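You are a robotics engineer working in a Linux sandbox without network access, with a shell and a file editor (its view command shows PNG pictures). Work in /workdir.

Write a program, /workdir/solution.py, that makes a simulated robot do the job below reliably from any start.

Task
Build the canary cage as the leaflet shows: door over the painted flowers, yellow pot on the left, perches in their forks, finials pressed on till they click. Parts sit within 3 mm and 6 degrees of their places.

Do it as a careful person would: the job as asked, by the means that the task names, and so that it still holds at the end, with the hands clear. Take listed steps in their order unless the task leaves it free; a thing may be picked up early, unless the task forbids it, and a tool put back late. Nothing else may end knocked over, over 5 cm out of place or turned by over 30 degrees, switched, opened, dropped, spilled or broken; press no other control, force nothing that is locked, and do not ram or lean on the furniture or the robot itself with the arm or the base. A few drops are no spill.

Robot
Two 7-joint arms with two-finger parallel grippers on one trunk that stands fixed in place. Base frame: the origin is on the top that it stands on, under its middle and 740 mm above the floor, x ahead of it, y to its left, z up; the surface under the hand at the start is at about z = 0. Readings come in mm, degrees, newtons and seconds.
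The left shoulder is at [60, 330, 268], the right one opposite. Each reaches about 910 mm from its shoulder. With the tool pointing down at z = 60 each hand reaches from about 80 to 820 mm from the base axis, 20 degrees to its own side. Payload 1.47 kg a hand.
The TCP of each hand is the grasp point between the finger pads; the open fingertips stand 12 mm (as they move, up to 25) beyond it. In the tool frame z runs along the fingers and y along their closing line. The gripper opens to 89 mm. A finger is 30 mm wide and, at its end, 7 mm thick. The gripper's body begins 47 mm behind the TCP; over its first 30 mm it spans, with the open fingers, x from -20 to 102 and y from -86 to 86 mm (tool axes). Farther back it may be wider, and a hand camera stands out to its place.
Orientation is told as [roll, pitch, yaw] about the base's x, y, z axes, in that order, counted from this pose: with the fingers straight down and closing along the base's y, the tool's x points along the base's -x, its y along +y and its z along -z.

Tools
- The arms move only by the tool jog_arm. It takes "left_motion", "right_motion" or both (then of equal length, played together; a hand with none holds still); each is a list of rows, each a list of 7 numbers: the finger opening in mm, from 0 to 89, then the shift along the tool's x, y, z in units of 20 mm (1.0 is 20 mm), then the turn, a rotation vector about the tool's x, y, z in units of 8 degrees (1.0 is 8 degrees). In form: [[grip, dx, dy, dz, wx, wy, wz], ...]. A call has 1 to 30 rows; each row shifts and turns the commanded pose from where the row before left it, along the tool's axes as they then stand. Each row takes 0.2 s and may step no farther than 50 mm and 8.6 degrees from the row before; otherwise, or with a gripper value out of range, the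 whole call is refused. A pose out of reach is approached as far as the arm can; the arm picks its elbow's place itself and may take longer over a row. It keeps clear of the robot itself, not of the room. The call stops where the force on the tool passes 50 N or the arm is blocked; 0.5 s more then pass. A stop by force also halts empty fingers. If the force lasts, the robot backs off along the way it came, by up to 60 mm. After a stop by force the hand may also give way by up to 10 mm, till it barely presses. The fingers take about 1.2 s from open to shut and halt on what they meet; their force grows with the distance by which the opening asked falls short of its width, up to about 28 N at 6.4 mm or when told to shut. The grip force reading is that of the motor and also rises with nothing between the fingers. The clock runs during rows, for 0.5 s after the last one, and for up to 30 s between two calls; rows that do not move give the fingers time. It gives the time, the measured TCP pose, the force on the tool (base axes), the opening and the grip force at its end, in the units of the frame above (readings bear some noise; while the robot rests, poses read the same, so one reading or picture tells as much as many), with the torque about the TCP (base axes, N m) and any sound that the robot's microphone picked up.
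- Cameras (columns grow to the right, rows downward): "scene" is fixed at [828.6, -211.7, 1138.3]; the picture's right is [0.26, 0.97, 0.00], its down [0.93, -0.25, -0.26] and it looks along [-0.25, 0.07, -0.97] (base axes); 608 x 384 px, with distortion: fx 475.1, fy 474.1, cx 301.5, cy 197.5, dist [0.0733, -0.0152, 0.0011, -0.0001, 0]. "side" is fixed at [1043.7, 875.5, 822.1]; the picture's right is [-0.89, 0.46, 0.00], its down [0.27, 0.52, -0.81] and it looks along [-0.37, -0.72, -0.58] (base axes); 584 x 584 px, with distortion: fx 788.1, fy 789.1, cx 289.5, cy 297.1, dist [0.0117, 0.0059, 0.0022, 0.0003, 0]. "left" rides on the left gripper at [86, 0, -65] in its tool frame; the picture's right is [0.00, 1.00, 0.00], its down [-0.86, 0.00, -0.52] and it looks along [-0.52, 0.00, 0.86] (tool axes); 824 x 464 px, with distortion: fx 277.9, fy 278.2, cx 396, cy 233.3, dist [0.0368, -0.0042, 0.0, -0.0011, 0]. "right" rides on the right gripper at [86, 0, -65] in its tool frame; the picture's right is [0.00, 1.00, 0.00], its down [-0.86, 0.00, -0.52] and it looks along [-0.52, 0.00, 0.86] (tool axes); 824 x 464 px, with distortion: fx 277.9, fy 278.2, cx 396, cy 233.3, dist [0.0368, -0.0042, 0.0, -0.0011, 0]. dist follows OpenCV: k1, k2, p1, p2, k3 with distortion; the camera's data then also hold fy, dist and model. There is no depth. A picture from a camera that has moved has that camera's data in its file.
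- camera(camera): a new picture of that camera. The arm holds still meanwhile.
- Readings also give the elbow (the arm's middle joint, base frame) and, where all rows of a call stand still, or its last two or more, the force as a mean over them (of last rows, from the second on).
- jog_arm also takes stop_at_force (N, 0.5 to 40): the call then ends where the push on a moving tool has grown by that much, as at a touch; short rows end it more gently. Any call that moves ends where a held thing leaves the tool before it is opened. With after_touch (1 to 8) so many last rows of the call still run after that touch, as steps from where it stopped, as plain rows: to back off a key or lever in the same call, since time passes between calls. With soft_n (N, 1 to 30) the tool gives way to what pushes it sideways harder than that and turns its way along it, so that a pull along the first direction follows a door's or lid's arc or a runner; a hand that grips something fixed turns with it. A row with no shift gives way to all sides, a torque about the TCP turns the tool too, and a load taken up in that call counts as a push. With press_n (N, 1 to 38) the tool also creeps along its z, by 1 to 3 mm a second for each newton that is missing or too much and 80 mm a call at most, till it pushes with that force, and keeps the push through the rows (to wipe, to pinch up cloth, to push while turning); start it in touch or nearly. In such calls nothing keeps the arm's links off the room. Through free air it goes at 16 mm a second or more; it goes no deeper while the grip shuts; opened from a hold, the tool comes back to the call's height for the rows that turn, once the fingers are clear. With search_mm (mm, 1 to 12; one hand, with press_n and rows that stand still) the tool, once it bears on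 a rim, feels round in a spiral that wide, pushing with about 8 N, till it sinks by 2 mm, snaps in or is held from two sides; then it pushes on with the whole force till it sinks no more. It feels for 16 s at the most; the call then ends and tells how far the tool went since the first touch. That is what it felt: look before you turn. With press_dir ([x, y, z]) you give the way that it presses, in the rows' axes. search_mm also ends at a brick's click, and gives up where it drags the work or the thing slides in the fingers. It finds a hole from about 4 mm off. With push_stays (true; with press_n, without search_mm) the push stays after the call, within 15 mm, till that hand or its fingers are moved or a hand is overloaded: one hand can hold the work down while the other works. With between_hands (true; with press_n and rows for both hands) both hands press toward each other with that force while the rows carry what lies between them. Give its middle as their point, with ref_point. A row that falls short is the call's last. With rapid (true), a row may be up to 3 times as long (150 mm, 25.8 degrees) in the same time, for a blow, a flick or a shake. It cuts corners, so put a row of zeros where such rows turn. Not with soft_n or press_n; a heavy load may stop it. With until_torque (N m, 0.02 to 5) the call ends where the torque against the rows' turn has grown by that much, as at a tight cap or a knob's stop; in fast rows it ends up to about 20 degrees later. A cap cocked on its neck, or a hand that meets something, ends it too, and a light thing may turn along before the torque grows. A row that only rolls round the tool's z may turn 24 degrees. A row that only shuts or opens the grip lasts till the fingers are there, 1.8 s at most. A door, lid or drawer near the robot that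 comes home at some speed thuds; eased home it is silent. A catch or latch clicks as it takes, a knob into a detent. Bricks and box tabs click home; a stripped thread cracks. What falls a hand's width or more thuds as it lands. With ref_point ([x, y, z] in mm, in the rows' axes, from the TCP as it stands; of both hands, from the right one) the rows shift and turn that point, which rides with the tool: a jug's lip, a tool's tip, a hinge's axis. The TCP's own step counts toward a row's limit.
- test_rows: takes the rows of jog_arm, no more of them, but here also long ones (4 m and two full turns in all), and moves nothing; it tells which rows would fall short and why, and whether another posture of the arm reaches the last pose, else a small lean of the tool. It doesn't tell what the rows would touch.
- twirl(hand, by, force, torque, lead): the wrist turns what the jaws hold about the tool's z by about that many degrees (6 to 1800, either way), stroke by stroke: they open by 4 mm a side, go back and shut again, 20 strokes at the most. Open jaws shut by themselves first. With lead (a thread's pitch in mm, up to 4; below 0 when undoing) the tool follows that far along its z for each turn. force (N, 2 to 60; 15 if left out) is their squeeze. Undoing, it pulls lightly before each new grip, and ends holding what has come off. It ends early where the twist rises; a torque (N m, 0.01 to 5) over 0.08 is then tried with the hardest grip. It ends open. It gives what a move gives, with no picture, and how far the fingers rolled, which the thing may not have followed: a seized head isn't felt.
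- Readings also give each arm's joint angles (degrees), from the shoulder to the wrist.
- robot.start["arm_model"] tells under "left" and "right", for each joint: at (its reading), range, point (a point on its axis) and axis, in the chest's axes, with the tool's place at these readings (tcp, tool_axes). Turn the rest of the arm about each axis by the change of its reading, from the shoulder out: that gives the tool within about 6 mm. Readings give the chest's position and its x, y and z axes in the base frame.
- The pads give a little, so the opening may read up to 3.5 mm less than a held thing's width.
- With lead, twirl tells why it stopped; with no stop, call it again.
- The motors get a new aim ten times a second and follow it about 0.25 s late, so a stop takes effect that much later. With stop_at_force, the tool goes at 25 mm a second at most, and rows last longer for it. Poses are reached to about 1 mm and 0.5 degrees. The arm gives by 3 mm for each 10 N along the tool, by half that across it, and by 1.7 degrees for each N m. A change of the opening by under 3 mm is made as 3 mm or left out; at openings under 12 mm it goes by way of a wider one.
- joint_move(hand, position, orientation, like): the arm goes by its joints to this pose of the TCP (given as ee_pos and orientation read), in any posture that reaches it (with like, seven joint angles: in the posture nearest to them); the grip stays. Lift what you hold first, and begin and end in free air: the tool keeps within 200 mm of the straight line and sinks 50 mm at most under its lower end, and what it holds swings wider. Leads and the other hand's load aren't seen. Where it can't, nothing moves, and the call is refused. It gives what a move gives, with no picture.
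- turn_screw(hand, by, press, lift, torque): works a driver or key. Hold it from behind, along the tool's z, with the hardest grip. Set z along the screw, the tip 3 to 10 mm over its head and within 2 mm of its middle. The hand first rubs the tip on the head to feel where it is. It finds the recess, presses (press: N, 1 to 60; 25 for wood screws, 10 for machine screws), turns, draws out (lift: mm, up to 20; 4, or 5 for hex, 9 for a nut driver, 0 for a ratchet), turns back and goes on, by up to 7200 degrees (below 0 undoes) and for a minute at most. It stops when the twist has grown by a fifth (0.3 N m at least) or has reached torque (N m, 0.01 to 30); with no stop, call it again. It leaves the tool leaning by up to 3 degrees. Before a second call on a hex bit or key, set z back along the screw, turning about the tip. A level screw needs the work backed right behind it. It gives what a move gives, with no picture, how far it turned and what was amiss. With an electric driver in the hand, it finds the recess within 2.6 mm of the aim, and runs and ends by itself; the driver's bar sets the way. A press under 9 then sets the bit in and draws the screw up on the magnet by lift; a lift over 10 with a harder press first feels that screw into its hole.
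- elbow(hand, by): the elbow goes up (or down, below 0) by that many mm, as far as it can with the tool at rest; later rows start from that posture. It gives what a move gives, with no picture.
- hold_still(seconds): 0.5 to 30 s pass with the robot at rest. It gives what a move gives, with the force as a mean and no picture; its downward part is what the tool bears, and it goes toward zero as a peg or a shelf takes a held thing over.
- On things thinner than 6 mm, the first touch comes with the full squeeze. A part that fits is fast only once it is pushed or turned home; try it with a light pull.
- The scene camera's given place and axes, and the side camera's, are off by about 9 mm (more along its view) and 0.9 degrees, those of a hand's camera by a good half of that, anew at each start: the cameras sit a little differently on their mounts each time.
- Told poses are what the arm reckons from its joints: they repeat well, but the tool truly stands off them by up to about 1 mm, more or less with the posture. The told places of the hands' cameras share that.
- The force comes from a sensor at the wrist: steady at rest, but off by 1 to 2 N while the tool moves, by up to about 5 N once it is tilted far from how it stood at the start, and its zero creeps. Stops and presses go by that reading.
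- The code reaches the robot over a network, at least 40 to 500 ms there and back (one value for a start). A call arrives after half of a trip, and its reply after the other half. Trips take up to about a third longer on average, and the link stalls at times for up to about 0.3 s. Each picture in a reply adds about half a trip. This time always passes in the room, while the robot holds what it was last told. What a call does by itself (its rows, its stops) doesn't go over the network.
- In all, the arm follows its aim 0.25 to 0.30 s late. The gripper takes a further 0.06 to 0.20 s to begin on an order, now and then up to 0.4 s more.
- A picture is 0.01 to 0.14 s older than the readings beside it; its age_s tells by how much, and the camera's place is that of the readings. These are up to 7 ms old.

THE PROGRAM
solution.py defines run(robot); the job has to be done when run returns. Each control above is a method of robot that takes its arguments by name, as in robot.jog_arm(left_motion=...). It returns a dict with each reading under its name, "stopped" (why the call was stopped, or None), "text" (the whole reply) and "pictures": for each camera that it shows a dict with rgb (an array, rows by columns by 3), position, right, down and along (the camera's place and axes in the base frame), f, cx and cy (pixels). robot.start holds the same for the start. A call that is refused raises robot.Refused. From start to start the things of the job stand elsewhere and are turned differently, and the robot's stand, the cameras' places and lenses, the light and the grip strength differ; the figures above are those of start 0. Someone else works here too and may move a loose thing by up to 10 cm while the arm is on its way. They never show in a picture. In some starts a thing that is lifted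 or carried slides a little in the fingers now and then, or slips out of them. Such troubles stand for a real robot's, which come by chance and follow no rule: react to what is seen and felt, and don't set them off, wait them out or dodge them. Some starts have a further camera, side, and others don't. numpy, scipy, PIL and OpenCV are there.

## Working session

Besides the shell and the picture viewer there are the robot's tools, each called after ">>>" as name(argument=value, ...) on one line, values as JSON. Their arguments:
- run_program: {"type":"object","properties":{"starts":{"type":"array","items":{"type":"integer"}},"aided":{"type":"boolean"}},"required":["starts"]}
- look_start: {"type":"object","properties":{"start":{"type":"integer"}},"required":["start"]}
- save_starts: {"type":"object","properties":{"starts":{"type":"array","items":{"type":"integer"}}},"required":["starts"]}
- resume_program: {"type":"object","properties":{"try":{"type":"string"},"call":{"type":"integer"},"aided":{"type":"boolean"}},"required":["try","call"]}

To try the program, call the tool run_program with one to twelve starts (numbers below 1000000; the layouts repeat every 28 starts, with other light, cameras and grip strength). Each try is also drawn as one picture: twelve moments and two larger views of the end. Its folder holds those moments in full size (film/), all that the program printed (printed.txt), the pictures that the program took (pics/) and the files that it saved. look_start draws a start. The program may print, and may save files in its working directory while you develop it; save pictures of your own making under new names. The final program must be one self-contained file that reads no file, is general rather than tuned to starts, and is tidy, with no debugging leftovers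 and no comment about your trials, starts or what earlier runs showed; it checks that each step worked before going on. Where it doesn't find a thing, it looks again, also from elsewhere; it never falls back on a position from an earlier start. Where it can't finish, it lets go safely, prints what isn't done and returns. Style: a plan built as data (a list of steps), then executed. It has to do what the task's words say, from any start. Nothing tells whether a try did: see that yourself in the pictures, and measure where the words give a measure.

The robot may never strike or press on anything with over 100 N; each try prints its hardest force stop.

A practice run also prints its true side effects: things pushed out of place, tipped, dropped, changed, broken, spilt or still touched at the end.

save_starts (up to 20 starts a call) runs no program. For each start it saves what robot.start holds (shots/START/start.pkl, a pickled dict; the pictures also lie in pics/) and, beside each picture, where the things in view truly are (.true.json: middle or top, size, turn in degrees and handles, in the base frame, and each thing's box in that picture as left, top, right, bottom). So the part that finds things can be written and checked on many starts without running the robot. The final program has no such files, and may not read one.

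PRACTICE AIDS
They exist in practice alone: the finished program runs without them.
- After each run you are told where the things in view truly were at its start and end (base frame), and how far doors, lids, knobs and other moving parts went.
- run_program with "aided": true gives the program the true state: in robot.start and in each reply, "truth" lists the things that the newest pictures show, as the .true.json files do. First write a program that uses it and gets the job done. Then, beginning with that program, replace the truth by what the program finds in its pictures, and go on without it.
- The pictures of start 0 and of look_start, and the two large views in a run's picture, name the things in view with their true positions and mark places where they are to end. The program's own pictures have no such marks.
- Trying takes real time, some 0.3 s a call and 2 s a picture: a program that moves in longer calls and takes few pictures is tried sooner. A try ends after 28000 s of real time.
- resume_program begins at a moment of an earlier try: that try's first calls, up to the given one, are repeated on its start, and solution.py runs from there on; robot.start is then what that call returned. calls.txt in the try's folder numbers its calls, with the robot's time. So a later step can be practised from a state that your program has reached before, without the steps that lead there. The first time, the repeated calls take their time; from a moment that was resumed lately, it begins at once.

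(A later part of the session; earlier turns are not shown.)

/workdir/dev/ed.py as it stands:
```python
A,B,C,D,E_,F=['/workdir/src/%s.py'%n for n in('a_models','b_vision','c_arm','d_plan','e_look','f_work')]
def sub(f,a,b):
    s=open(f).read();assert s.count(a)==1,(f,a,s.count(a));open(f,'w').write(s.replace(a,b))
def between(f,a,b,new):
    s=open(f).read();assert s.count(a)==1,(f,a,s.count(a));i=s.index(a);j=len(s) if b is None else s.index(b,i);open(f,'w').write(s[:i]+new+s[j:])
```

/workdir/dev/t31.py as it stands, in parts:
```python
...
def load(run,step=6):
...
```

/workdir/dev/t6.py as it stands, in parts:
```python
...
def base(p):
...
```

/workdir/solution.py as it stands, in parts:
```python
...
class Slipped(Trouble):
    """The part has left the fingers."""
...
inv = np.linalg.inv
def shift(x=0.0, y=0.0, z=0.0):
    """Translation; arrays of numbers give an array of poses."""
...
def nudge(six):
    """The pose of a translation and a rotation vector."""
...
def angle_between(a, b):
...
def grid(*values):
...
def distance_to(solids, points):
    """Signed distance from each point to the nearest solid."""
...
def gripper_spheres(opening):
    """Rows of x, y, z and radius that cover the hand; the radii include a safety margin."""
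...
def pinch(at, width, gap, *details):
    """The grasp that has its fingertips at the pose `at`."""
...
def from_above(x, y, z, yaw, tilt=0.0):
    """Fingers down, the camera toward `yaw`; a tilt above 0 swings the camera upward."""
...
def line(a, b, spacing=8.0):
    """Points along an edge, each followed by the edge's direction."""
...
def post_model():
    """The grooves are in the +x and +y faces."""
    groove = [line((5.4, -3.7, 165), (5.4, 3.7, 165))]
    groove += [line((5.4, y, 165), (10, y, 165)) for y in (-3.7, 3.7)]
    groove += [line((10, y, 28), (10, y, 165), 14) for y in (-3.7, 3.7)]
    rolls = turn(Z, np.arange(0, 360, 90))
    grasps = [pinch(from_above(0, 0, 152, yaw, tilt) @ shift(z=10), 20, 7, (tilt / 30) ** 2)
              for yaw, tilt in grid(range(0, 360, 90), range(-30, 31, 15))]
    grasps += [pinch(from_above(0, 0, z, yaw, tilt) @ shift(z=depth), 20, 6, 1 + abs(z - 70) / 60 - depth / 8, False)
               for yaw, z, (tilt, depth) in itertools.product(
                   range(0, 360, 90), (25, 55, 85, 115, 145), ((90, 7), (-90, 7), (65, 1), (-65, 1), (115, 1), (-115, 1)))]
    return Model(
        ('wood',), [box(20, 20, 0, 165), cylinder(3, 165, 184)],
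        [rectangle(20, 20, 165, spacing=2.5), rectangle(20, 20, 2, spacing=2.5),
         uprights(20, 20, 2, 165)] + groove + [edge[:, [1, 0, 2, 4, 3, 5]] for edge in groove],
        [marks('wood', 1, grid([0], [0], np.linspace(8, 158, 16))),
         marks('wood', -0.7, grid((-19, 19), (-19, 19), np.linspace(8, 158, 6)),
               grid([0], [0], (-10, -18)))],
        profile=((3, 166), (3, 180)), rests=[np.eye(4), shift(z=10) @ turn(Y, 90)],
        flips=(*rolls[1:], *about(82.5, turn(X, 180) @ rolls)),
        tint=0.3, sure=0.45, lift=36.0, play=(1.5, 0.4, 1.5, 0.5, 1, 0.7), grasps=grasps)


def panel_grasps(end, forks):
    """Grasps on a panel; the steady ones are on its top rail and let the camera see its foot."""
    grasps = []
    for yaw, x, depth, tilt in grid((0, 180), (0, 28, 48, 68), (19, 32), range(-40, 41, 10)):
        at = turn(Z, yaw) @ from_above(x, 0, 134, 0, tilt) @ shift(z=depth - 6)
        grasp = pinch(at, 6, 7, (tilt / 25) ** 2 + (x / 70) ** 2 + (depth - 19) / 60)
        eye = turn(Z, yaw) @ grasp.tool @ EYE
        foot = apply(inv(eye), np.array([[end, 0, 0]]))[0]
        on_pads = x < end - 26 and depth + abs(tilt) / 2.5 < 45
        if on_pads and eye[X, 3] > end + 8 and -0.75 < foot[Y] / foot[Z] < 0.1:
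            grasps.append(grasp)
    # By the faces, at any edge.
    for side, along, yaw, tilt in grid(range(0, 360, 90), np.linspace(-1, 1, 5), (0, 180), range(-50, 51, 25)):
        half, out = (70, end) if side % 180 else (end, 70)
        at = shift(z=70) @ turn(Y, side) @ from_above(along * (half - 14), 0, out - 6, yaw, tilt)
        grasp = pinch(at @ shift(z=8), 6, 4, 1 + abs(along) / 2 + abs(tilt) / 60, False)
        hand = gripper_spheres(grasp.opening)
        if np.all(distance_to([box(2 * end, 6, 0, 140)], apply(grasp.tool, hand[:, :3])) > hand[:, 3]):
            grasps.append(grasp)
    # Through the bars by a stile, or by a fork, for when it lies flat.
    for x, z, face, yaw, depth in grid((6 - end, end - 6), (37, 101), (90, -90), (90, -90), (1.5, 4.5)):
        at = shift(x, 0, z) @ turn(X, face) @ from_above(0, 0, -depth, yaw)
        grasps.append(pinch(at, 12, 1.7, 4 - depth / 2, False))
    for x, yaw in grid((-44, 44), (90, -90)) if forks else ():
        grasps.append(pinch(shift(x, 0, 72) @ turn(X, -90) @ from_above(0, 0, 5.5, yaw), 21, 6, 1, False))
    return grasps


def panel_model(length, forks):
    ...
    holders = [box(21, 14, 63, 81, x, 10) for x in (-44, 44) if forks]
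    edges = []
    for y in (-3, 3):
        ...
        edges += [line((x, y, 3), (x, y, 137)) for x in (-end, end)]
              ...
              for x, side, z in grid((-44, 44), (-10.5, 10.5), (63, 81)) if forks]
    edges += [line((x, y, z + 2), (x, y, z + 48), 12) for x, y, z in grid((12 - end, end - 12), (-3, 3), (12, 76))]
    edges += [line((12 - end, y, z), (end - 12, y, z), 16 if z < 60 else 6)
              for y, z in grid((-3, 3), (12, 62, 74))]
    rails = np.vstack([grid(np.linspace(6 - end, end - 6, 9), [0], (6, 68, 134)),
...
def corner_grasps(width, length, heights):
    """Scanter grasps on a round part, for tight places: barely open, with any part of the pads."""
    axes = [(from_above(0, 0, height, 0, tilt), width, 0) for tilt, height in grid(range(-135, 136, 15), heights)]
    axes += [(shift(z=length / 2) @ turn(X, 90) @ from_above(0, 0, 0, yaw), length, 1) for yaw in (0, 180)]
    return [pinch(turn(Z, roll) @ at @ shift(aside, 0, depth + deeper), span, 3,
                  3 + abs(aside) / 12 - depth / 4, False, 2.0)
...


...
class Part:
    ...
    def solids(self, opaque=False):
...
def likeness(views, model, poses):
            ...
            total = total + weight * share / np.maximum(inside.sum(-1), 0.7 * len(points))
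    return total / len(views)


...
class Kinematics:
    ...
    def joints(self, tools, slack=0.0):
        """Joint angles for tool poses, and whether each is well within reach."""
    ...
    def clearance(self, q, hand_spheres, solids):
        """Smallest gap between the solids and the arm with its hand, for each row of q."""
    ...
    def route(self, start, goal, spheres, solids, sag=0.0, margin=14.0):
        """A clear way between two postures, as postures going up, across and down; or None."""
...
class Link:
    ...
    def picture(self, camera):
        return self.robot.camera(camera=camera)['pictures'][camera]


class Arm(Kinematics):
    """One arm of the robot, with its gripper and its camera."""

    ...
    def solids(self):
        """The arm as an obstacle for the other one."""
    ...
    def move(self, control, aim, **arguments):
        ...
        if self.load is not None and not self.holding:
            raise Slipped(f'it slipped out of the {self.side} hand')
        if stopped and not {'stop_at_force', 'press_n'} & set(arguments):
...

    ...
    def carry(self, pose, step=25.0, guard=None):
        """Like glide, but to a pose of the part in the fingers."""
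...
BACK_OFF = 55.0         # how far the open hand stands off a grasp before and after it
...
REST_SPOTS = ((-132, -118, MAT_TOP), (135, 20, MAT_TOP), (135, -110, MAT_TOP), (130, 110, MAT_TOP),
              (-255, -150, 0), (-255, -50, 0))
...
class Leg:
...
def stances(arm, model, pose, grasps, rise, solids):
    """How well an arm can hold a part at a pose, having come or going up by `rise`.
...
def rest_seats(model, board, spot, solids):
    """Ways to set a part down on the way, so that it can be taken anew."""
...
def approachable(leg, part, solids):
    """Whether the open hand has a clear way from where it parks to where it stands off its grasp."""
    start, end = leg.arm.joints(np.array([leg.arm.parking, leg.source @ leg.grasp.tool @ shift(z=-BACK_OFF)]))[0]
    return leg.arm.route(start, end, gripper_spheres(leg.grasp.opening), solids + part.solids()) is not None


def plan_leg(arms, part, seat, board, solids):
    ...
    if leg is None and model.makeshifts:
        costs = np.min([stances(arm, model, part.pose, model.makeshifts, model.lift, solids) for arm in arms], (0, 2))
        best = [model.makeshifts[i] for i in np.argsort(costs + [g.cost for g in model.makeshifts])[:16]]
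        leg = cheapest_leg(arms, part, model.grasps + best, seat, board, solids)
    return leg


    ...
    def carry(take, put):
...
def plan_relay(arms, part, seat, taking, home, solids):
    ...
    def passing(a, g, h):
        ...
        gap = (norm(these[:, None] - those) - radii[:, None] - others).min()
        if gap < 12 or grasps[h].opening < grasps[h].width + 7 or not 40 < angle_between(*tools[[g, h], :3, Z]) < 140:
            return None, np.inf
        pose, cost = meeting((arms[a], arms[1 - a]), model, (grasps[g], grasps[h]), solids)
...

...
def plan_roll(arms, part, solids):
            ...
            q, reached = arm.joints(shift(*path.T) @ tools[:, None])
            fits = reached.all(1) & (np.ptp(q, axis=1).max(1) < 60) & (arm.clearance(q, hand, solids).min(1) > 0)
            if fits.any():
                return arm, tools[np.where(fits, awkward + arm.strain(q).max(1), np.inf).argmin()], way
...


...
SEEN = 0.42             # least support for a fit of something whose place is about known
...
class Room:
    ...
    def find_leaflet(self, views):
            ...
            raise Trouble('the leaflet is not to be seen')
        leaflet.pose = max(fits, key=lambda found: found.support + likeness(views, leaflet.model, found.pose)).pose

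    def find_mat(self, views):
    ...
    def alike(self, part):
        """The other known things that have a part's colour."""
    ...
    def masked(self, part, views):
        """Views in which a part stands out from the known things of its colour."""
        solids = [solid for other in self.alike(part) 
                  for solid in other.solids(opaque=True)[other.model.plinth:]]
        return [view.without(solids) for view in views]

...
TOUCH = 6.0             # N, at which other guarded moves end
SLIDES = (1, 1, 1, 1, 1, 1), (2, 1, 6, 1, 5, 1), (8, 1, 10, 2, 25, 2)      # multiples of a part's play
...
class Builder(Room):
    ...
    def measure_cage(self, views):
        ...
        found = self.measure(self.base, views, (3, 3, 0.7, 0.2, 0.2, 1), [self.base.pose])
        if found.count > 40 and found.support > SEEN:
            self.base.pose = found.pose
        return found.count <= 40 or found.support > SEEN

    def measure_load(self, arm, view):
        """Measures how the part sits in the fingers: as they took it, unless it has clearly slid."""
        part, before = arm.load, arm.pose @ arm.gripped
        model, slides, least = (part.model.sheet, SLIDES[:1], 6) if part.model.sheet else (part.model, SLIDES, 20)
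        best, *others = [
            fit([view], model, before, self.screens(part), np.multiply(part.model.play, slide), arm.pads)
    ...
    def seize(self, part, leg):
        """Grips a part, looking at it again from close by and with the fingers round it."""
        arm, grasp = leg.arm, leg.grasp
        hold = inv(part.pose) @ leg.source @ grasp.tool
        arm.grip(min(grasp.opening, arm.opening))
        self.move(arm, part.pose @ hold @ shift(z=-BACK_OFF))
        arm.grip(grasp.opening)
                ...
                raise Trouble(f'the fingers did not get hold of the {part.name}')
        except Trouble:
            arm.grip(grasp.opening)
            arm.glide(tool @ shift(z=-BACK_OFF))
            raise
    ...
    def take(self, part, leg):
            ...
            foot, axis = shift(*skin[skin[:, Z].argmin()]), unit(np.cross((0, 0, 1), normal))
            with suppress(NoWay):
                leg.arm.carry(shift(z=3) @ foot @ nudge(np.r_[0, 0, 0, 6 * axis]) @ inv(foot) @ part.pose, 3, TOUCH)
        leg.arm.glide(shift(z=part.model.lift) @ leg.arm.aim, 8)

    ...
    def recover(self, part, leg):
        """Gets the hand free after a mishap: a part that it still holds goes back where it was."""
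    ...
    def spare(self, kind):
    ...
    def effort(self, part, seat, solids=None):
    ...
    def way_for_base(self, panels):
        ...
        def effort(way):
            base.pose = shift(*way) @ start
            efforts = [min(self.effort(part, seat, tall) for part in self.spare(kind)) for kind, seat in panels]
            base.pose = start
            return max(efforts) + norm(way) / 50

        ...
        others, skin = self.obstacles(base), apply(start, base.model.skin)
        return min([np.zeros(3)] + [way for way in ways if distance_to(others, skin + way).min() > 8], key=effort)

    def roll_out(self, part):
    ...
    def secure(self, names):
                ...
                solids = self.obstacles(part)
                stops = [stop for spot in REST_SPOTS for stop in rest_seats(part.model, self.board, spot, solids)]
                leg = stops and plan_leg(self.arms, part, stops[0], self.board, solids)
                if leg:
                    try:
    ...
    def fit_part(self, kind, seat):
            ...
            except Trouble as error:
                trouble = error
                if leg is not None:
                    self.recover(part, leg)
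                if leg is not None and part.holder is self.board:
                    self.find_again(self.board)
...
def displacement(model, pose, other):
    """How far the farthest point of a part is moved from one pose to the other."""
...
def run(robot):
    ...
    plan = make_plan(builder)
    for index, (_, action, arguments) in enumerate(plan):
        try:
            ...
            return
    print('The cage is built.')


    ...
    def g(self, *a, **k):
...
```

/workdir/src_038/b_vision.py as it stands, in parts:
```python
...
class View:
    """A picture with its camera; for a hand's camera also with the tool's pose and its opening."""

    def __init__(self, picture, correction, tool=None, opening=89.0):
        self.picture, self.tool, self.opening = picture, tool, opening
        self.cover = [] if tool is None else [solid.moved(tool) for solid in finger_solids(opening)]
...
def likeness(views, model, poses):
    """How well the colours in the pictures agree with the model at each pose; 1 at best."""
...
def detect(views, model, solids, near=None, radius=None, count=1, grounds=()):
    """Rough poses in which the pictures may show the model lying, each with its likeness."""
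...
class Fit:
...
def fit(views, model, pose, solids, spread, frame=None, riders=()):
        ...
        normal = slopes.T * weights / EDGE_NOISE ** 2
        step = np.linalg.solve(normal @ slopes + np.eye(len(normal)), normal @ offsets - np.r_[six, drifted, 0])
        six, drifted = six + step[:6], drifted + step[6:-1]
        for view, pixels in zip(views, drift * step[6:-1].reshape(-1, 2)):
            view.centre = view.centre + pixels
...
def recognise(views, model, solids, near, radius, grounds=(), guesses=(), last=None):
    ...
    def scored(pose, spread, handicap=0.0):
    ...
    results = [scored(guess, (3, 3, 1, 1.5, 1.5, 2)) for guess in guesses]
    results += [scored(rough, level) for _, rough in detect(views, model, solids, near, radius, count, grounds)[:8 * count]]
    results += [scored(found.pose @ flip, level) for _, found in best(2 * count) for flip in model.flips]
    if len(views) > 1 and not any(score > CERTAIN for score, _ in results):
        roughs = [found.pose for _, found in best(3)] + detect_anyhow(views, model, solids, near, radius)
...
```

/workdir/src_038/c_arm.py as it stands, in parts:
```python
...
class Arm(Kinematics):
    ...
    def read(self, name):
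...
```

```bash
cd /workdir && cat dev/z_log.py; cat dev/dry.py; ls runs | tail -30
```

```text
# ======================= dev only =======================
import sys as _sys, time as _time, pickle as _pickle, os as _os, traceback as _tb
np.set_printoptions(precision=1, suppress=True, linewidth=200)
_L = open('log.txt', 'w'); _S = {'n': 0, 'pic': 0, 'b': None, 'ov': 0}
_FITS = open('fits.pkl', 'wb')
def _log(*a): print(*a, file=_L, flush=True)
def _desc(p): return '(%.1f %.1f %.1f|%.1f|%s)' % (*p[:3, 3], np.degrees(np.arctan2(p[1, 0], p[0, 0])), np.round(p[:3, 2], 2).tolist())
def _name(model):
    for p in _S['b'].parts.values():
        if p.model.sheet is model: return 'foot'
        if p.model is model: return p.name.split()[0] if model in () or p.name[-1].isdigit() else p.name
    return '?'
_call = Link.call
def _c(self, control, **k):
    _S['n'] += 1
    r = _call(self, control, **k)
    side = k.get('hand') or ('left' if 'left_motion' in k else 'right' if 'right_motion' in k else None)
    if side:
        n = len(k.get(side + '_motion', []))
        opt = {a: b for a, b in k.items() if a in ('stop_at_force', 'press_n', 'search_mm', 'soft_n')}
        snd = [l[:120] for l in r['text'].split('\n') if 'heard' in l]
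        if 'press_n' in k: open('press.txt', 'a').write(r['text'] + '\n\n')
        _log('   #%d t%.0f %s %s%s %s w%.1f F%s j3=%.0f' % (_S['n'], r['time'], control[:3], side[0], n or '', np.array(r[side + '_ee_pos']), r[side + '_grip_width'], np.array(r[side + '_contact_force']), r[side + '_joint angles'][2]), opt or '', r['stopped'] or '', snd or '')
    return r
Link.call = _c
def _p(self, camera):
    _S['n'] += 1; _S['pic'] += 1
    r = self.robot.camera(camera=camera); _S['truth'] = r.get('truth')
    pic = r['pictures'][camera]; pic['n'] = _S['n']; pic['k'] = _S['pic']
    return pic
Link.picture = _p
def _truth(model, pose):
    T = _S.get('truth'); T = T.get('things') if isinstance(T, dict) else T
    if not T: return ''
    P = np.vstack([apply(s.pose, grid(*[(-h, h) for h in s.half])) for s in model.solids]); c = apply(pose, ((P.min(0) + P.max(0)) / 2)[None])[0]
    t = min(T, key=lambda t: norm(t['centre'] - c))
    return 'T%s t%s' % (t['centre'] - c, t['tilt']) if norm(t['centre'] - c) < 30 else ''
_vi = View.__init__
def _v(self, picture, correction, *a): _vi(self, picture, correction, *a); self.cast = correction[9:].copy()
View.__init__ = _v
_fit = fit
def fit(views, model, pose, solids, spread, frame=None, riders=()):
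    t = _time.process_time(); r = _fit(views, model, pose, solids, spread, frame, riders)
    who = _sys._getframe(1).f_code.co_name; up = _sys._getframe(2).f_code.co_name
    if who[0] == '<': who, up = up, _sys._getframe(3).f_code.co_name
    if who == 'measure': who, up = (up, _sys._getframe(4).f_code.co_name)
    if who == 'measure_load': who += str(_sys._getframe(1).f_locals.get('slide', [0])[0])
    if who not in ('scored', 'calibrate') or 'self' in _sys._getframe(1).f_locals:
        fr = shift(*apply(pose, model.middle[None])[0]) if frame is None else frame
        _log('  fit %s<%s %s pics%s sup %.2f n%d d%s -> %s %.1fs' % (who, up, _name(model), [v.picture['n'] for v in views], r.support, r.count, as_six(inv(fr) @ r.pose @ inv(pose) @ fr), _desc(r.pose), _time.process_time() - t), _truth(model, r.pose))
        _pickle.dump(dict(who=who, up=up, name=_name(model), pose=pose, solids=[(s.pose, s.half, s.round) for s in solids], spread=spread, frame=frame, riders=[(_name(m), l) for m, l in riders], views=[(v.picture['n'], v.picture['k'], np.r_[v.correction, getattr(v, 'cast', (0, 0))], v.tool, getattr(v, 'opening', 89)) for v in views], out=r.pose, sup=r.support), _FITS); _FITS.flush()
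        if _OVERLAYS and views:
            _S['ov'] += 1; v = views[-1]; im = cv2.resize(v.picture['rgb'][..., ::-1], None, fx=2, fy=2, interpolation=cv2.INTER_CUBIC); us = []
            for m, l in [(model, np.eye(4)), *riders]:
                E = Edges(v, m, r.pose @ l, solids).scan(4); o, w = E.match(.6); us += list(E.pixels)
                for u, ww in zip(E.pixels, w): cv2.circle(im, tuple(int(round(((a + .5) * 2 - .5) * 8)) for a in u), 8, (255, 0, 255) if ww > .4 else (0, 255, 255), -1, cv2.LINE_AA, 3)
            if us:
                lo = np.maximum(np.min(us, 0) * 2 - 70, 0).astype(int); hi = (np.max(us, 0) * 2 + 70).astype(int); im = im[lo[1]:hi[1], lo[0]:hi[0]]
            _os.makedirs('ov', exist_ok=True); cv2.imwrite('ov/%04d_%s_%s.jpg' % (v.picture['n'], who, _name(model).replace(' ', '')), im)
    return r
_rec = recognise
def recognise(views, model, solids, near, radius, *a, **k):
    t = _time.process_time(); r = _rec(views, model, solids, near, radius, *a, **k)
    _log('  recognise %s pics%s r%d' % (_name(model), [v.picture['n'] for v in views], radius), *['%.2f/%.2f/%d%s' % (s, f.support, f.count, _desc(f.pose)) for s, f in r[:3]], '%.1fs' % (_time.process_time() - t))
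    return r
_cal = calibrate
def calibrate(*a):
    r = _cal(*a); _log('  calibrate', np.round(r[0], 2).tolist(), _desc(r[1]), '%.2f' % r[2]); return r
_cc = colour_cast
def colour_cast(*a):
    r = _cc(*a); _log('  cast', np.round(r, 2).tolist()); return r
_flo = flower_contrast
def flower_contrast(*a):
    r = _flo(*a); _log('  flowers', r); return r
_pl = plan_leg
def plan_leg(arms, part, *a, **k):
    t = _time.process_time(); r = _pl(arms, part, *a, **k)
    first = r
    while True:
        _log(' LEG', part.name, r and '%s %s c%.1f at%s z%s %s>%s' % (r.arm.side, 'relay' if r.relay else 'final' if r.seat.final else 'rest', r.cost, r.grasp.tool[:3, 3], np.round(r.grasp.tool[:3, 2], 2).tolist(), _desc(r.source), _desc(r.goal)), '%.1fs' % (_time.process_time() - t))
        r = r and r.relay
        if not r: return first
_rng = np.random.default_rng()
_tk = Builder.take
def _take(self, part, leg):
    _tk(self, part, leg)
    kind = part.name.split()[-1] if not part.name[-1].isdigit() else part.name.split()[-2]
    n = _S.setdefault('drops', {})
    if _rng.random() < _DROPS.get(kind, 0) and n.get(kind, 0) < 2 and part.name not in n and part is not self.base:
        n[kind] = n.get(kind, 0) + 1; n[part.name] = 1
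        _S['drop'] = _rng.integers(1, 14)
_fo = Arm.follow
def _follow(self, poses, **o):
    if self.load is not None and _S.get('drop') and not o and len(poses) > 1 and norm((poses[-1] - self.aim)[:3, 3]) > 20:
        if _S['drop'] <= len(poses):
            k = _S.pop('drop'); _fo(self, poses[:k]); load, op = self.load, self.opening
            _log(' !! DEV DROP', load.name, _desc(load.pose)); self.load = None
            self.grip(self.width + 5); self.load = load; self.grip(op)
            return _fo(self, poses[k:])
        _S['drop'] -= len(poses)
    return _fo(self, poses, **o)
Builder.take = _take; Arm.follow = _follow
_lo = Builder.lower
def _lower(self, *a): _S.pop('drop', None); return _lo(self, *a)
Builder.lower = _lower
_ti = Trouble.__init__
def _t(self, *a): _ti(self, *a); _log(' !!', type(self).__name__, *a)
Trouble.__init__ = _t
def _wrap(name):
    f = getattr(Builder, name)
    def g(self, *a, **k):
        _log(' >', name); r = f(self, *a, **k)
        if r is not None: _log(' <', name, r)
        return r
    setattr(Builder, name, g)
for _n in ('take', 'put', 'lower', 'sits_right', 'locate', 'recover', 'verify', 'find_again', 'hand_over', 'set_down', 'look_across', 'aim'):
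    if hasattr(Builder, _n): _wrap(_n)
_mp = make_plan
def make_plan(b):
    p = _mp(b); (_, f, a), (t, g, c) = p[6:8]
    def both(*c): f(*a); g(*c)
    return p[:6] + [(t, both, c)] + p[8:]
def _state(b):
    nm = lambda h: None if h is None else getattr(h, 'name', None) or h.side
    return dict(parts={n: (nm(p.holder), p.local, {k: v for k, v in vars(p).items() if k not in ('name', 'model', 'holder', 'local')}) for n, p in b.parts.items()}, arms=[(a.correction, a.opening, a.shoulder) for a in b.arms], scene=b.scene_correction, n=_S['n'])
def run(robot):
    first = 0
    if _RESUME:
        st = _pickle.loads(_RESUME); first = st['index']; _S['n'] = st['n']
        robot.start.setdefault('arm_model', {s: {'point': [a[2] - robot.start['chest position']]} for s, a in zip(('left', 'right'), st['arms'])})
    b = _S['b'] = Builder(robot); plan = make_plan(b)
    if _RESUME:
        for n, (h, l, more) in st['parts'].items(): b.parts[n].holder, b.parts[n].local = b.parts.get(h), l; vars(b.parts[n]).update(more)
        for a, (c, o, _) in zip(b.arms, st['arms']): a.correction, a.opening = np.r_[c, 0, 0][:11], o
        b.scene_correction = np.r_[st["scene"], 0, 0][:11]
    t0 = _time.time(); _os.makedirs('st', exist_ok=True)
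    for index, (text, action, arguments) in list(enumerate(plan))[first:_LAST]:
        if index in _SKIP: continue
        _log('== %d %s  call %d  real %.0f' % (index, text, _S['n'], _time.time() - t0))
        _pickle.dump({**_state(b), 'index': index}, open('st/%d.pkl' % index, 'wb'))
        try: action(*arguments)
        except Trouble as trouble:
            print('Stopped at', text, ':', trouble); _log('== 99 stand down call 0 real 0'); b.stand_down(); return
        except Exception:
            _log(_tb.format_exc()); print('CRASH', text, _tb.format_exc()[-300:]); return
    print('built', _S['n'], 'calls', round(_time.time() - t0), 's')
# kinematic dry run of the whole plan from a recorded survey, with jitter: python dev/dry.py SEED RUN..
import sys,os,pickle,time,glob
exec(''.join(open(f).read() for f in sorted(glob.glob('/workdir/src/*.py'))))
np.set_printoptions(precision=1,suppress=True,linewidth=200)
exec(open('/workdir/dev/merge.py').read())
class Fake:
    class Refused(Exception):pass
    def __init__(s,st):
        s.start=st;s.r={k:v for k,v in st.items() if k!='pictures'};s.r['text']='heard: snap';s.r['stopped']=None;s.want=None;s.n=0
    def pose(s,side):
        p=shift(*s.r[side+'_ee_pos']);p[:3,:3]=Rotation.from_euler('xyz',s.r[side+'_orientation'],degrees=True).as_matrix();return p@DOWN
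    def set(s,side,p):
        s.r[side+'_ee_pos']=p[:3,3].copy();s.r[side+'_orientation']=Rotation.from_matrix((p@DOWN)[:3,:3]).as_euler('xyz',degrees=True)
    def jog_arm(s,left_motion=None,right_motion=None,**k):
        s.n+=1
        for side,rows in(('left',left_motion),('right',right_motion)):
            if rows is None: continue
            p=s.pose(side)
            for r in rows:
                assert norm(np.array(r[1:4]))*20<=50 and norm(np.array(r[4:]))*8<=8.6,r
                p=p@nudge(np.array(r[1:])*(20,20,20,8,8,8));s.r[side+'_grip_width']=max(r[0],s.want.get(side,0))
            s.set(side,p)
        return s.r
    def joint_move(s,hand,position,orientation,like):
        s.n+=1;s.r[hand+'_ee_pos']=position;s.r[hand+'_orientation']=orientation;return s.r
    def hold_still(s,seconds): s.n+=1;return s.r
Arm.look=lambda s:'view'
class Dry(Builder):
    def look_again(s,arm,part,hold,*a): return part.pose@hold
    def measure_load(s,*a):pass
    def measure_cage(s,v):return True
    def look_across(s,arm,watcher,by_cage):
        part=arm.load
        for v in s.tour(watcher,apply(part.pose,part.model.marks[0][2]),(270,330,400),3,[part],20,35,part.pose[:3,Y]): return
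        s.note('noacross')
    def sits_right(s,part,seat,views): part.put(nearest_twin(part.model,seat.pose,part.pose),s.base);return True
    def recognise(s,part,views,*a,**k):
        if not views: s.note('noview');return False
        return part.known
    def measure(s,top,*a):
        class Fd: support=1;pose=top.pose;count=200
        return Fd
    def check_racks(s,*a):pass
    def find_again(s,top):pass
    def survey(s,*a):pass
    def haunts(s,part):
        if part.known: yield part.middle,max(15,part.model.size/4)
    def seize(s,part,leg):
        w=s.link.robot.want;g=leg.arm.grip
        def grip(o):
            w[leg.arm.side]=leg.grasp.width if o<leg.grasp.width else 0;g(o)
        w[leg.arm.side]=0;leg.arm.grip=grip
        s.note(leg.arm.side[0]+('%.0f'%leg.cost if leg.cost>7 else ''),False)
        try:Builder.seize(s,part,leg)
        finally: del leg.arm.grip
    def let_go(s,arm,o): s.link.robot.want[arm.side]=0;Builder.let_go(s,arm,o)
    def roll_out(s,p): s.note('roll');Builder.roll_out(s,p)
    def note(s,t,loud=True): s.out.append(t);s.loud|=loud
_ti=Trouble.__init__
def _t(self,*a):
    _ti(self,*a);f=sys._getframe(1);ch=[]
    while f and len(ch)<5: ch.append(f.f_code.co_name);f=f.f_back
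    if 'tour' not in ch and 'press' not in ch: B.note('!'+'<'.join(ch[:4]))
Trouble.__init__=_t
def dry(run,seed,first=6,step=None,edit=None):
    global B
    s=int(run.split('start')[1])%28;rng=np.random.default_rng(seed)
    B=b=Dry(Fake(pickle.load(open(f'/workdir/shots/{s}/start.pkl','rb'))));st=pickle.load(open(f'/workdir/runs/{run}/st/{first}.pkl','rb'))
    b.link.robot.want={};b.link.reading=b.link.robot.r
    for n,(h,l,more) in st['parts'].items(): b.parts[n].holder,b.parts[n].local=b.parts.get(h),l
    for n,p in b.parts.items():
        if seed and p.known and p.holder is None:
            k=3 if n=='leaflet' else 1.5;m=shift(*p.middle);p.pose=flat(*rng.normal(0,k,2))@m@turn(Z,rng.normal(0,.3 if p.model.size>100 else 3))@inv(m)@p.pose
    for a in b.arms: b.link.robot.set(a.side,a.parking);a.aim=a.pose
    if edit: edit(b)
    out='';t0=time.time()
    for i,(text,act,args) in list(enumerate(make_plan(b)))[first:step]:
        b.out,b.loud=[],False
        try: act(*args)
        except Trouble as e:
            out+=f' {i}:FAIL[{" ".join(b.out[:5])}]'
            if act!=b.fit_part: continue
            for a in b.arms: a.load=None
            min(b.spare(args[0]),key=lambda p:p.middle[2]).put(args[1].pose,b.base);continue
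        if b.loud or len(b.out)>1: out+=f' {i}:'+','.join(b.out)
    print(run,'L%d'%s,seed,out,'%dcalls %.0fs'%(b.link.robot.n,time.time()-t0),flush=True)
    return b
def layouts():
    L={}
    for f in sorted(glob.glob('/workdir/runs/*/st/6.pkl')):
        run=f.split('/')[-3]
        if run[:3] in('024','025','026','028','034') or run[:3]>'036': L[int(run.split('start')[1])%28]=run
    return [L[k] for k in sorted(L)]
def listing(b,p,a,pose,rise,top=6,steady=True):
    m=p.model;c=stances(a,m,pose,m.grasps,rise,[])
    named=[(n,q.solids()) for n,q in b.parts.items() if q.known and q is not p]+[('fence',b.fence)];rows=[]
    for g,s in zip(*np.where(np.isfinite(c))):
        if steady and not m.grasps[g].steady: continue
        t=pose@m.symmetry[s]@m.grasps[g].tool
        q=a.joints(np.array([t,t@shift(z=-BACK_OFF),shift(z=rise)@t]))[0];k=[]
        for n,ss in named:
            P,R_=a.cover(q,gripper_spheres(m.grasps[g].opening));d=distance_to(ss,P)-R_
            if d.min()<0: i=np.unravel_index(d.argmin(),d.shape);k.append((n,int(i[0]),int(i[1]) if i[1]<8 else 'hand%d'%i[1],round(float(d.min()),1)))
        rows.append((-min([x[3] for x in k],default=0),g,t[:3,2].round(2),t[:3,0].round(1),q[0,:4].round(),k))
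    for r in sorted(rows,key=lambda r:r[0])[:top]: print('    ',*r[1:])
if __name__=='__main__' and sys.argv[0].endswith('dry.py'):
    runs=sys.argv[2:] or layouts()
    if runs[0] in('even','odd'): runs=layouts()[runs[0]=='odd'::2]
    for run in runs: dry(run,int(sys.argv[1]))
031_start50
032_start47
033_start47
034_start56
034_start57
034_start58
034_start62
034_start63
034_start64
034_start67
034_start68
034_start69
034_start70
034_start72
034_start73
035_start73
036_start64
037_start73
038_start101
038_start104
038_start107
038_start108
038_start109
038_start110
038_start84
038_start91
038_start92
038_start95
038_start97
038_start98
```

```bash
cd /workdir && for r in runs/038_* runs/034_* runs/028_*; do echo $r $(stat -c %y $r/calls.txt | cut -c6-19) $(cat $r/printed.txt | head -2 | cut -c1-80); done; ls runs/038_start84; stat -c '%y %n' src_038 src_034
```

```text
runs/038_start101 01-01 00:00:00 built 1059 calls 2563 s
runs/038_start104 01-01 00:00:00 built 1317 calls 3056 s
runs/038_start107 01-01 00:00:00 Stopped at base within reach : the finial 4 is not to be found
runs/038_start108 01-01 00:00:00 built 933 calls 2165 s
runs/038_start109 01-01 00:00:00 Stopped at door panel fitted : the door panel is not where it was
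runs/038_start110 01-01 00:00:00 built 929 calls 2553 s
runs/038_start84 01-01 00:00:00 built 932 calls 2450 s
runs/038_start91 01-01 00:00:00 built 789 calls 1790 s
runs/038_start92 01-01 00:00:00 Stopped at post fitted : the board is not to be found
runs/038_start95 01-01 00:00:00 built 1035 calls 2392 s
runs/038_start97 01-01 00:00:00 built 963 calls 2497 s
runs/038_start98 01-01 00:00:00 built 923 calls 2071 s
runs/034_start56 01-01 00:00:00 Stopped at end panel fitted : the left arm has no clear way
runs/034_start57 01-01 00:00:00 Stopped at tray fitted : no grasp brings the tray to its place
runs/034_start58 01-01 00:00:00 built 998 calls 2471 s
runs/034_start62 01-01 00:00:00 built 898 calls 2257 s
runs/034_start63 01-01 00:00:00 built 904 calls 2055 s
runs/034_start64 01-01 00:00:00 Stopped at finial put on : no grasp brings the finial 4 to its place
runs/034_start67 01-01 00:00:00 Stopped at perch fitted : the perch does not sit right
runs/034_start68 01-01 00:00:00 built 963 calls 2078 s
runs/034_start69 01-01 00:00:00 Stopped at finial put on : no grasp brings the finial 4 to its place
runs/034_start70 01-01 00:00:00 Stopped at finial put on : the left arm has no clear way
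runs/034_start72 01-01 00:00:00 built 1299 calls 2847 s
runs/034_start73 01-01 00:00:00 Stopped at back panel fitted : the right arm was stopped: stopped in row 7 (righ
runs/028_start29 01-01 00:00:00 Stopped at front of the base found : the right arm was stopped: stopped (right h
runs/028_start31 01-01 00:00:00 built 1049 calls 3990 s
runs/028_start32 01-01 00:00:00 built 761 calls 2868 s
runs/028_start37 01-01 00:00:00 built 973 calls 3440 s
runs/028_start38 01-01 00:00:00 built 876 calls 3343 s
runs/028_start43 01-01 00:00:00 Stopped at perch fitted : no grasp brings the perch to its place
runs/028_start46 01-01 00:00:00 built 1017 calls 3749 s
runs/028_start47 01-01 00:00:00 Stopped at finial put on : no grasp brings the finial to its place
runs/028_start49 01-01 00:00:00 built 1024 calls 3782 s
runs/028_start50 01-01 00:00:00 Stopped at finial put on : no grasp brings the finial to its place
runs/028_start55 01-01 00:00:00 built 1654 calls 5993 s
runs/028_start61 01-01 00:00:00 built 1064 calls 4016 s
calls.txt
film
film.png
fits.pkl
log.txt
ov
pics
press.txt
printed.txt
solution.py
st
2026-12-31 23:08:23.765411737 +0000 src_038
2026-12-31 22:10:29.955035206 +0000 src_034
```

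```bash
cd /workdir && python - <<'E'
import re
for r in ('038_start84','038_start91','038_start108'):
    t={}
    for l in open(f'runs/{r}/log.txt'):
        m=re.search(r'^\s*(fit|recognise|LEG).* ([\d.]+)s',l)
        if m: t[m[1]]=t.get(m[1],0)+float(m[2])
    L=open(f'runs/{r}/calls.txt').read().split('\n')
    print(r,t,L[-2][:100],sum('camera' in l for l in L))
E
grep "^==" runs/038_start84/log.txt; nproc; ps aux --sort=-%cpu | head -5
```

```text
038_start84 {'fit': 36.00000000000011, 'recognise': 71.3, 'LEG': 33.9} 932 1706.8 s joint_move 157
038_start91 {'fit': 28.700000000000085, 'recognise': 44.20000000000001, 'LEG': 21.400000000000002} 789 1252.3 s joint_move 135
038_start108 {'fit': 31.60000000000012, 'recognise': 61.30000000000002, 'LEG': 71.80000000000001} 933 1522.1 s joint_move 158
== 0 arms out of the view  call 0  real 0
== 1 base and kit found  call 4  real 8
== 2 cameras calibrated  call 6  real 31
== 3 front of the base found  call 52  real 116
== 4 kit board surveyed  call 56  real 124
== 5 mat surveyed  call 65  real 172
== 6 base within reach  call 75  real 353
== 7 tray fitted  call 75  real 353
== 8 yellow pot fitted  call 110  real 442
== 9 blue pot fitted  call 152  real 540
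== 10 post fitted  call 318  real 897
== 11 post fitted  call 350  real 959
== 12 post fitted  call 384  real 1030
== 13 post fitted  call 415  real 1097
== 14 back panel fitted  call 448  real 1164
== 15 end panel fitted  call 514  real 1332
== 16 end panel fitted  call 554  real 1425
== 17 door panel fitted  call 592  real 1522
== 18 perch fitted  call 633  real 1632
== 19 perch fitted  call 662  real 1691
== 20 roof fitted  call 697  real 1759
== 21 finials found  call 738  real 1837
== 22 finial put on  call 746  real 1865
== 23 finial pressed home  call 781  real 1958
== 24 finial put on  call 786  real 1982
== 25 finial pressed home  call 822  real 2079
== 26 finial put on  call 827  real 2108
== 27 finial pressed home  call 864  real 2231
== 28 finial put on  call 869  real 2257
== 29 finial pressed home  call 923  real 2414
== 30 hands clear  call 930  real 2446
2
USER       PID %CPU %MEM    VSZ   RSS TTY      STAT START   TIME COMMAND
root         1  0.3  0.3  67840 15680 ?        S<Ll  2026   6:34 /process_api --firecracker-init --addr 0.0.0.0:2024 --max-ws-buffer-size 32768 --block-local-connections --log-vsock-port 5002 --control-vsock-port 5001 --listen-vsock-port 2024 --tcp-readiness-only --auth-required
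root     16266  0.1  0.0      0     0 ?        I    02:40   0:03 [kdamond.0]
root        15  0.0  0.0      0     0 ?        I     2026   0:12 [rcu_preempt]
```

```bash
cd /workdir && cat > /tmp/e.py <<'E'
exec(open('/workdir/dev/ed.py').read())
sub(A,"""    grasps += [pinch(from_above(0, 0, z, yaw, tilt) @ shift(z=depth), 20, 6, 1 + abs(z - 70) / 60 - depth / 8, False)
               for yaw, z, (tilt, depth) in itertools.product(
                   range(0, 360, 90), (25, 55, 85, 115, 145), ((90, 7), (-90, 7), (65, 1), (-65, 1), (115, 1), (-115, 1)))]
""","""    for yaw, z, tilt in grid(range(0, 360, 90), (25, 55, 85, 115, 145), (90, -90, 65, -65, 115, -115)):
        depth = 7 if abs(tilt) == 90 else 1
        at = from_above(0, 0, z, yaw, tilt) @ shift(z=depth)
        grasps.append(pinch(at, 20, 6, 1 + abs(z - 70) / 60 - depth / 8, False))
""")
sub(A,"""    for side, along, yaw, tilt in grid(range(0, 360, 90), np.linspace(-1, 1, 5), (0, 180), range(-50, 51, 25)):
""","""    places = np.linspace(-1, 1, 5)
    for side, along, yaw, tilt in grid(range(0, 360, 90), places, (0, 180), range(-50, 51, 25)):
""")
sub(A,"""    edges += [line((x, y, z + 2), (x, y, z + 48), 12) for x, y, z in grid((12 - end, end - 12), (-3, 3), (12, 76))]
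""","""    edges += [line((x, y, z + 2), (x, y, z + 48), 12)
              for x, y, z in grid((12 - end, end - 12), (-3, 3), (12, 76))]
""")
sub(A,"""    axes = [(from_above(0, 0, height, 0, tilt), width, 0) for tilt, height in grid(range(-135, 136, 15), heights)]
""","""    axes = [(from_above(0, 0, height, 0, tilt), width, 0)
            for tilt, height in grid(range(-135, 136, 15), heights)]
""")
sub(B,"""        step = np.linalg.solve(normal @ slopes + np.eye(len(normal)), normal @ offsets - np.r_[six, drifted, 0])
""","""        step = np.linalg.solve(normal @ slopes + np.eye(len(normal)),
                               normal @ offsets - np.r_[six, drifted, 0])
""")
sub(B,"""    results += [scored(rough, level) for _, rough in detect(views, model, solids, near, radius, count, grounds)[:8 * count]]
""","""    results += [scored(rough, level)
                for _, rough in detect(views, model, solids, near, radius, count, grounds)[:8 * count]]
""")
sub(B,'''    """A picture with its camera; for a hand's camera also with the tool's pose and its opening."""''','''    """A picture with its camera; for a hand's camera also with the tool's pose and its fingers."""''')
sub(B,"self.picture, self.tool, self.opening = picture, tool, opening","self.picture, self.tool = picture, tool")
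sub(D,'''    start, end = leg.arm.joints(np.array([leg.arm.parking, leg.source @ leg.grasp.tool @ shift(z=-BACK_OFF)]))[0]
    return leg.arm.route(start, end, gripper_spheres(leg.grasp.opening), solids + part.solids()) is not None
''','''    arm, grasp = leg.arm, leg.grasp
    start, end = arm.joints(np.array([arm.parking, leg.source @ grasp.tool @ shift(z=-BACK_OFF)]))[0]
    return arm.route(start, end, gripper_spheres(grasp.opening), solids + part.solids()) is not None
''')
sub(D,'''        costs = np.min([stances(arm, model, part.pose, model.makeshifts, model.lift, solids) for arm in arms], (0, 2))
        best = [model.makeshifts[i] for i in np.argsort(costs + [g.cost for g in model.makeshifts])[:16]]
''','''        costs = [stances(arm, model, part.pose, model.makeshifts, model.lift, solids) for arm in arms]
        costs = np.min(costs, (0, 2)) + [g.cost for g in model.makeshifts]
        best = [model.makeshifts[i] for i in np.argsort(costs)[:16]]
''')
sub(D,'''        if gap < 12 or grasps[h].opening < grasps[h].width + 7 or not 40 < angle_between(*tools[[g, h], :3, Z]) < 140:
''','''        crosswise = 40 < angle_between(*tools[[g, h], :3, Z]) < 140
        if gap < 12 or grasps[h].opening < grasps[h].width + 7 or not crosswise:
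''')
sub(D,'''            fits = reached.all(1) & (np.ptp(q, axis=1).max(1) < 60) & (arm.clearance(q, hand, solids).min(1) > 0)
''','''            smooth = reached.all(1) & (np.ptp(q, axis=1).max(1) < 60)
            fits = smooth & (arm.clearance(q, hand, solids).min(1) > 0)
''')
sub(E_,'''        leaflet.pose = max(fits, key=lambda found: found.support + likeness(views, leaflet.model, found.pose)).pose
''','''        best = max(fits, key=lambda found: found.support + likeness(views, leaflet.model, found.pose))
        leaflet.pose = best.pose
''')
sub(E_,"self.alike(part) \n","self.alike(part)\n")
sub(F,'''        if found.count > 40 and found.support > SEEN:
            self.base.pose = found.pose
        unmoved = displacement(self.base.model, found.pose, self.base.pose) < 3
        return found.count <= 40 or unmoved and found.support > SEEN - 0.08
''','''        if found.count <= 40:
            return True
        if found.support > SEEN:
            self.base.pose = found.pose
        return found.support > SEEN - 0.08 and displacement(self.base.model, found.pose, self.base.pose) < 3
''')
sub(F,'''        model, slides, least = (part.model.sheet, SLIDES[:1], 6) if part.model.sheet else (part.model, SLIDES, 20)
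''','''        sheet = part.model.sheet
        model, slides, least = (sheet, SLIDES[:1], 6) if sheet else (part.model, SLIDES, 20)
''')
sub(F,'''            with suppress(NoWay):
                leg.arm.carry(shift(z=3) @ foot @ nudge(np.r_[0, 0, 0, 6 * axis]) @ inv(foot) @ part.pose, 3, TOUCH)
''','''            tipped = foot @ nudge(np.r_[0, 0, 0, 6 * axis]) @ inv(foot) @ part.pose
            with suppress(NoWay):
                leg.arm.carry(shift(z=3) @ tipped, 3, TOUCH)
''')
sub(F,'''            efforts = [min(self.effort(part, seat, tall) for part in self.spare(kind)) for kind, seat in panels]
''','''            efforts = [min(self.effort(part, seat, tall) for part in self.spare(kind))
                       for kind, seat in panels]
''')
sub(F,'''        return min([np.zeros(3)] + [way for way in ways if distance_to(others, skin + way).min() > 8], key=effort)
''','''        free = [way for way in ways if distance_to(others, skin + way).min() > 8]
        return min([np.zeros(3), *free], key=effort)
''')
sub(F,'''                stops = [stop for spot in REST_SPOTS for stop in rest_seats(part.model, self.board, spot, solids)]
''','''                stops = [stop for spot in REST_SPOTS
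                         for stop in rest_seats(part.model, self.board, spot, solids)]
''')
sub(F,'''                    except Trouble:
                        self.recover(part, leg)
''','''                    except Trouble as trouble:
                        self.link.report(f'setback: {trouble}')
                        self.recover(part, leg)
''')
sub(F,'''                trouble = error
                if leg is not None:
''','''                trouble = error
                self.link.report(f'setback: {trouble}')
                if leg is not None:
''')
sub(F,'''    for index, (_, action, arguments) in enumerate(plan):''','''    for index, (outcome, action, arguments) in enumerate(plan):''')
sub(F,'''            return
    print('The cage is built.')''','''            return
        builder.link.report(outcome)
    print('The cage is built.')''')
sub(C,'''        return self.robot.camera(camera=camera)['pictures'][camera]
''','''        return self.robot.camera(camera=camera)['pictures'][camera]

    def report(self, news):
        print(f'{self.reading["time"]:4.0f} s  {news}')
''')
sub(C,"raise Slipped(f'it slipped out of the {self.side} hand')","raise Slipped(f'the {self.load.name} slipped out of the {self.side} hand')")
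E
python /tmp/e.py && ./build.sh final && awk 'length>110 {print FILENAME": "FNR": "length}' src/*.py; grep -n "\.opening" src/b_vision.py; python -m pyflakes solution.py 2>&1 | head; (timeout 250 python dev/dry.py 0 038_start84 | grep -v " s  " & timeout 250 python dev/dry.py 0 038_start107 | grep -v " s  " ; wait)
```

```text
python3.13: No module named pyflakes
038_start84 L0 0  9:l18,l12,l7 496calls 48s
038_start107 L23 0  6:r15,r12 28:r12,r7 556calls 82s
```

```bash
cd /workdir && python - <<'E'
exec(open('/workdir/dev/ed.py').read())
sub(B,"    return total / len(views)\n","    return total / max(len(views), 1)\n")
E
./build.sh final && rm -rf src_039 && cp -r src src_039; tail -22 solution.py
```

```text
        *[fit_step('post', seat(flat(*SOCKETS[i], 10, 90 * i), 24, 38)) for i in range(4)],
        *[fit_step(*panel) for panel in panels],
        *[fit_step('perch', seat(flat(x, 0, 109, 90) @ turn(Y, -90), 8, 88)) for x in (-44, 44)],
        fit_step('roof', seat(shift(z=POST_TOP), 19, 34, 0, ((0, 70), (0, -70)))),
        ('finials found', builder.survey, (builder.mat, FINIALS)),
        *[step for socket in SOCKETS for step in finial_steps(socket)],
        ('hands clear', builder.park, builder.arms),
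    ]


def run(robot):
    builder = Builder(robot)
    plan = make_plan(builder)
    for index, (outcome, action, arguments) in enumerate(plan):
        try:
            action(*arguments)
        except Trouble as trouble:
            builder.stand_down()
            print(f'Stopped: {trouble}.  Not done:', ', '.join(step[0] for step in plan[index:]))
            return
        builder.link.report(outcome)
    print('The cage is built.')
```

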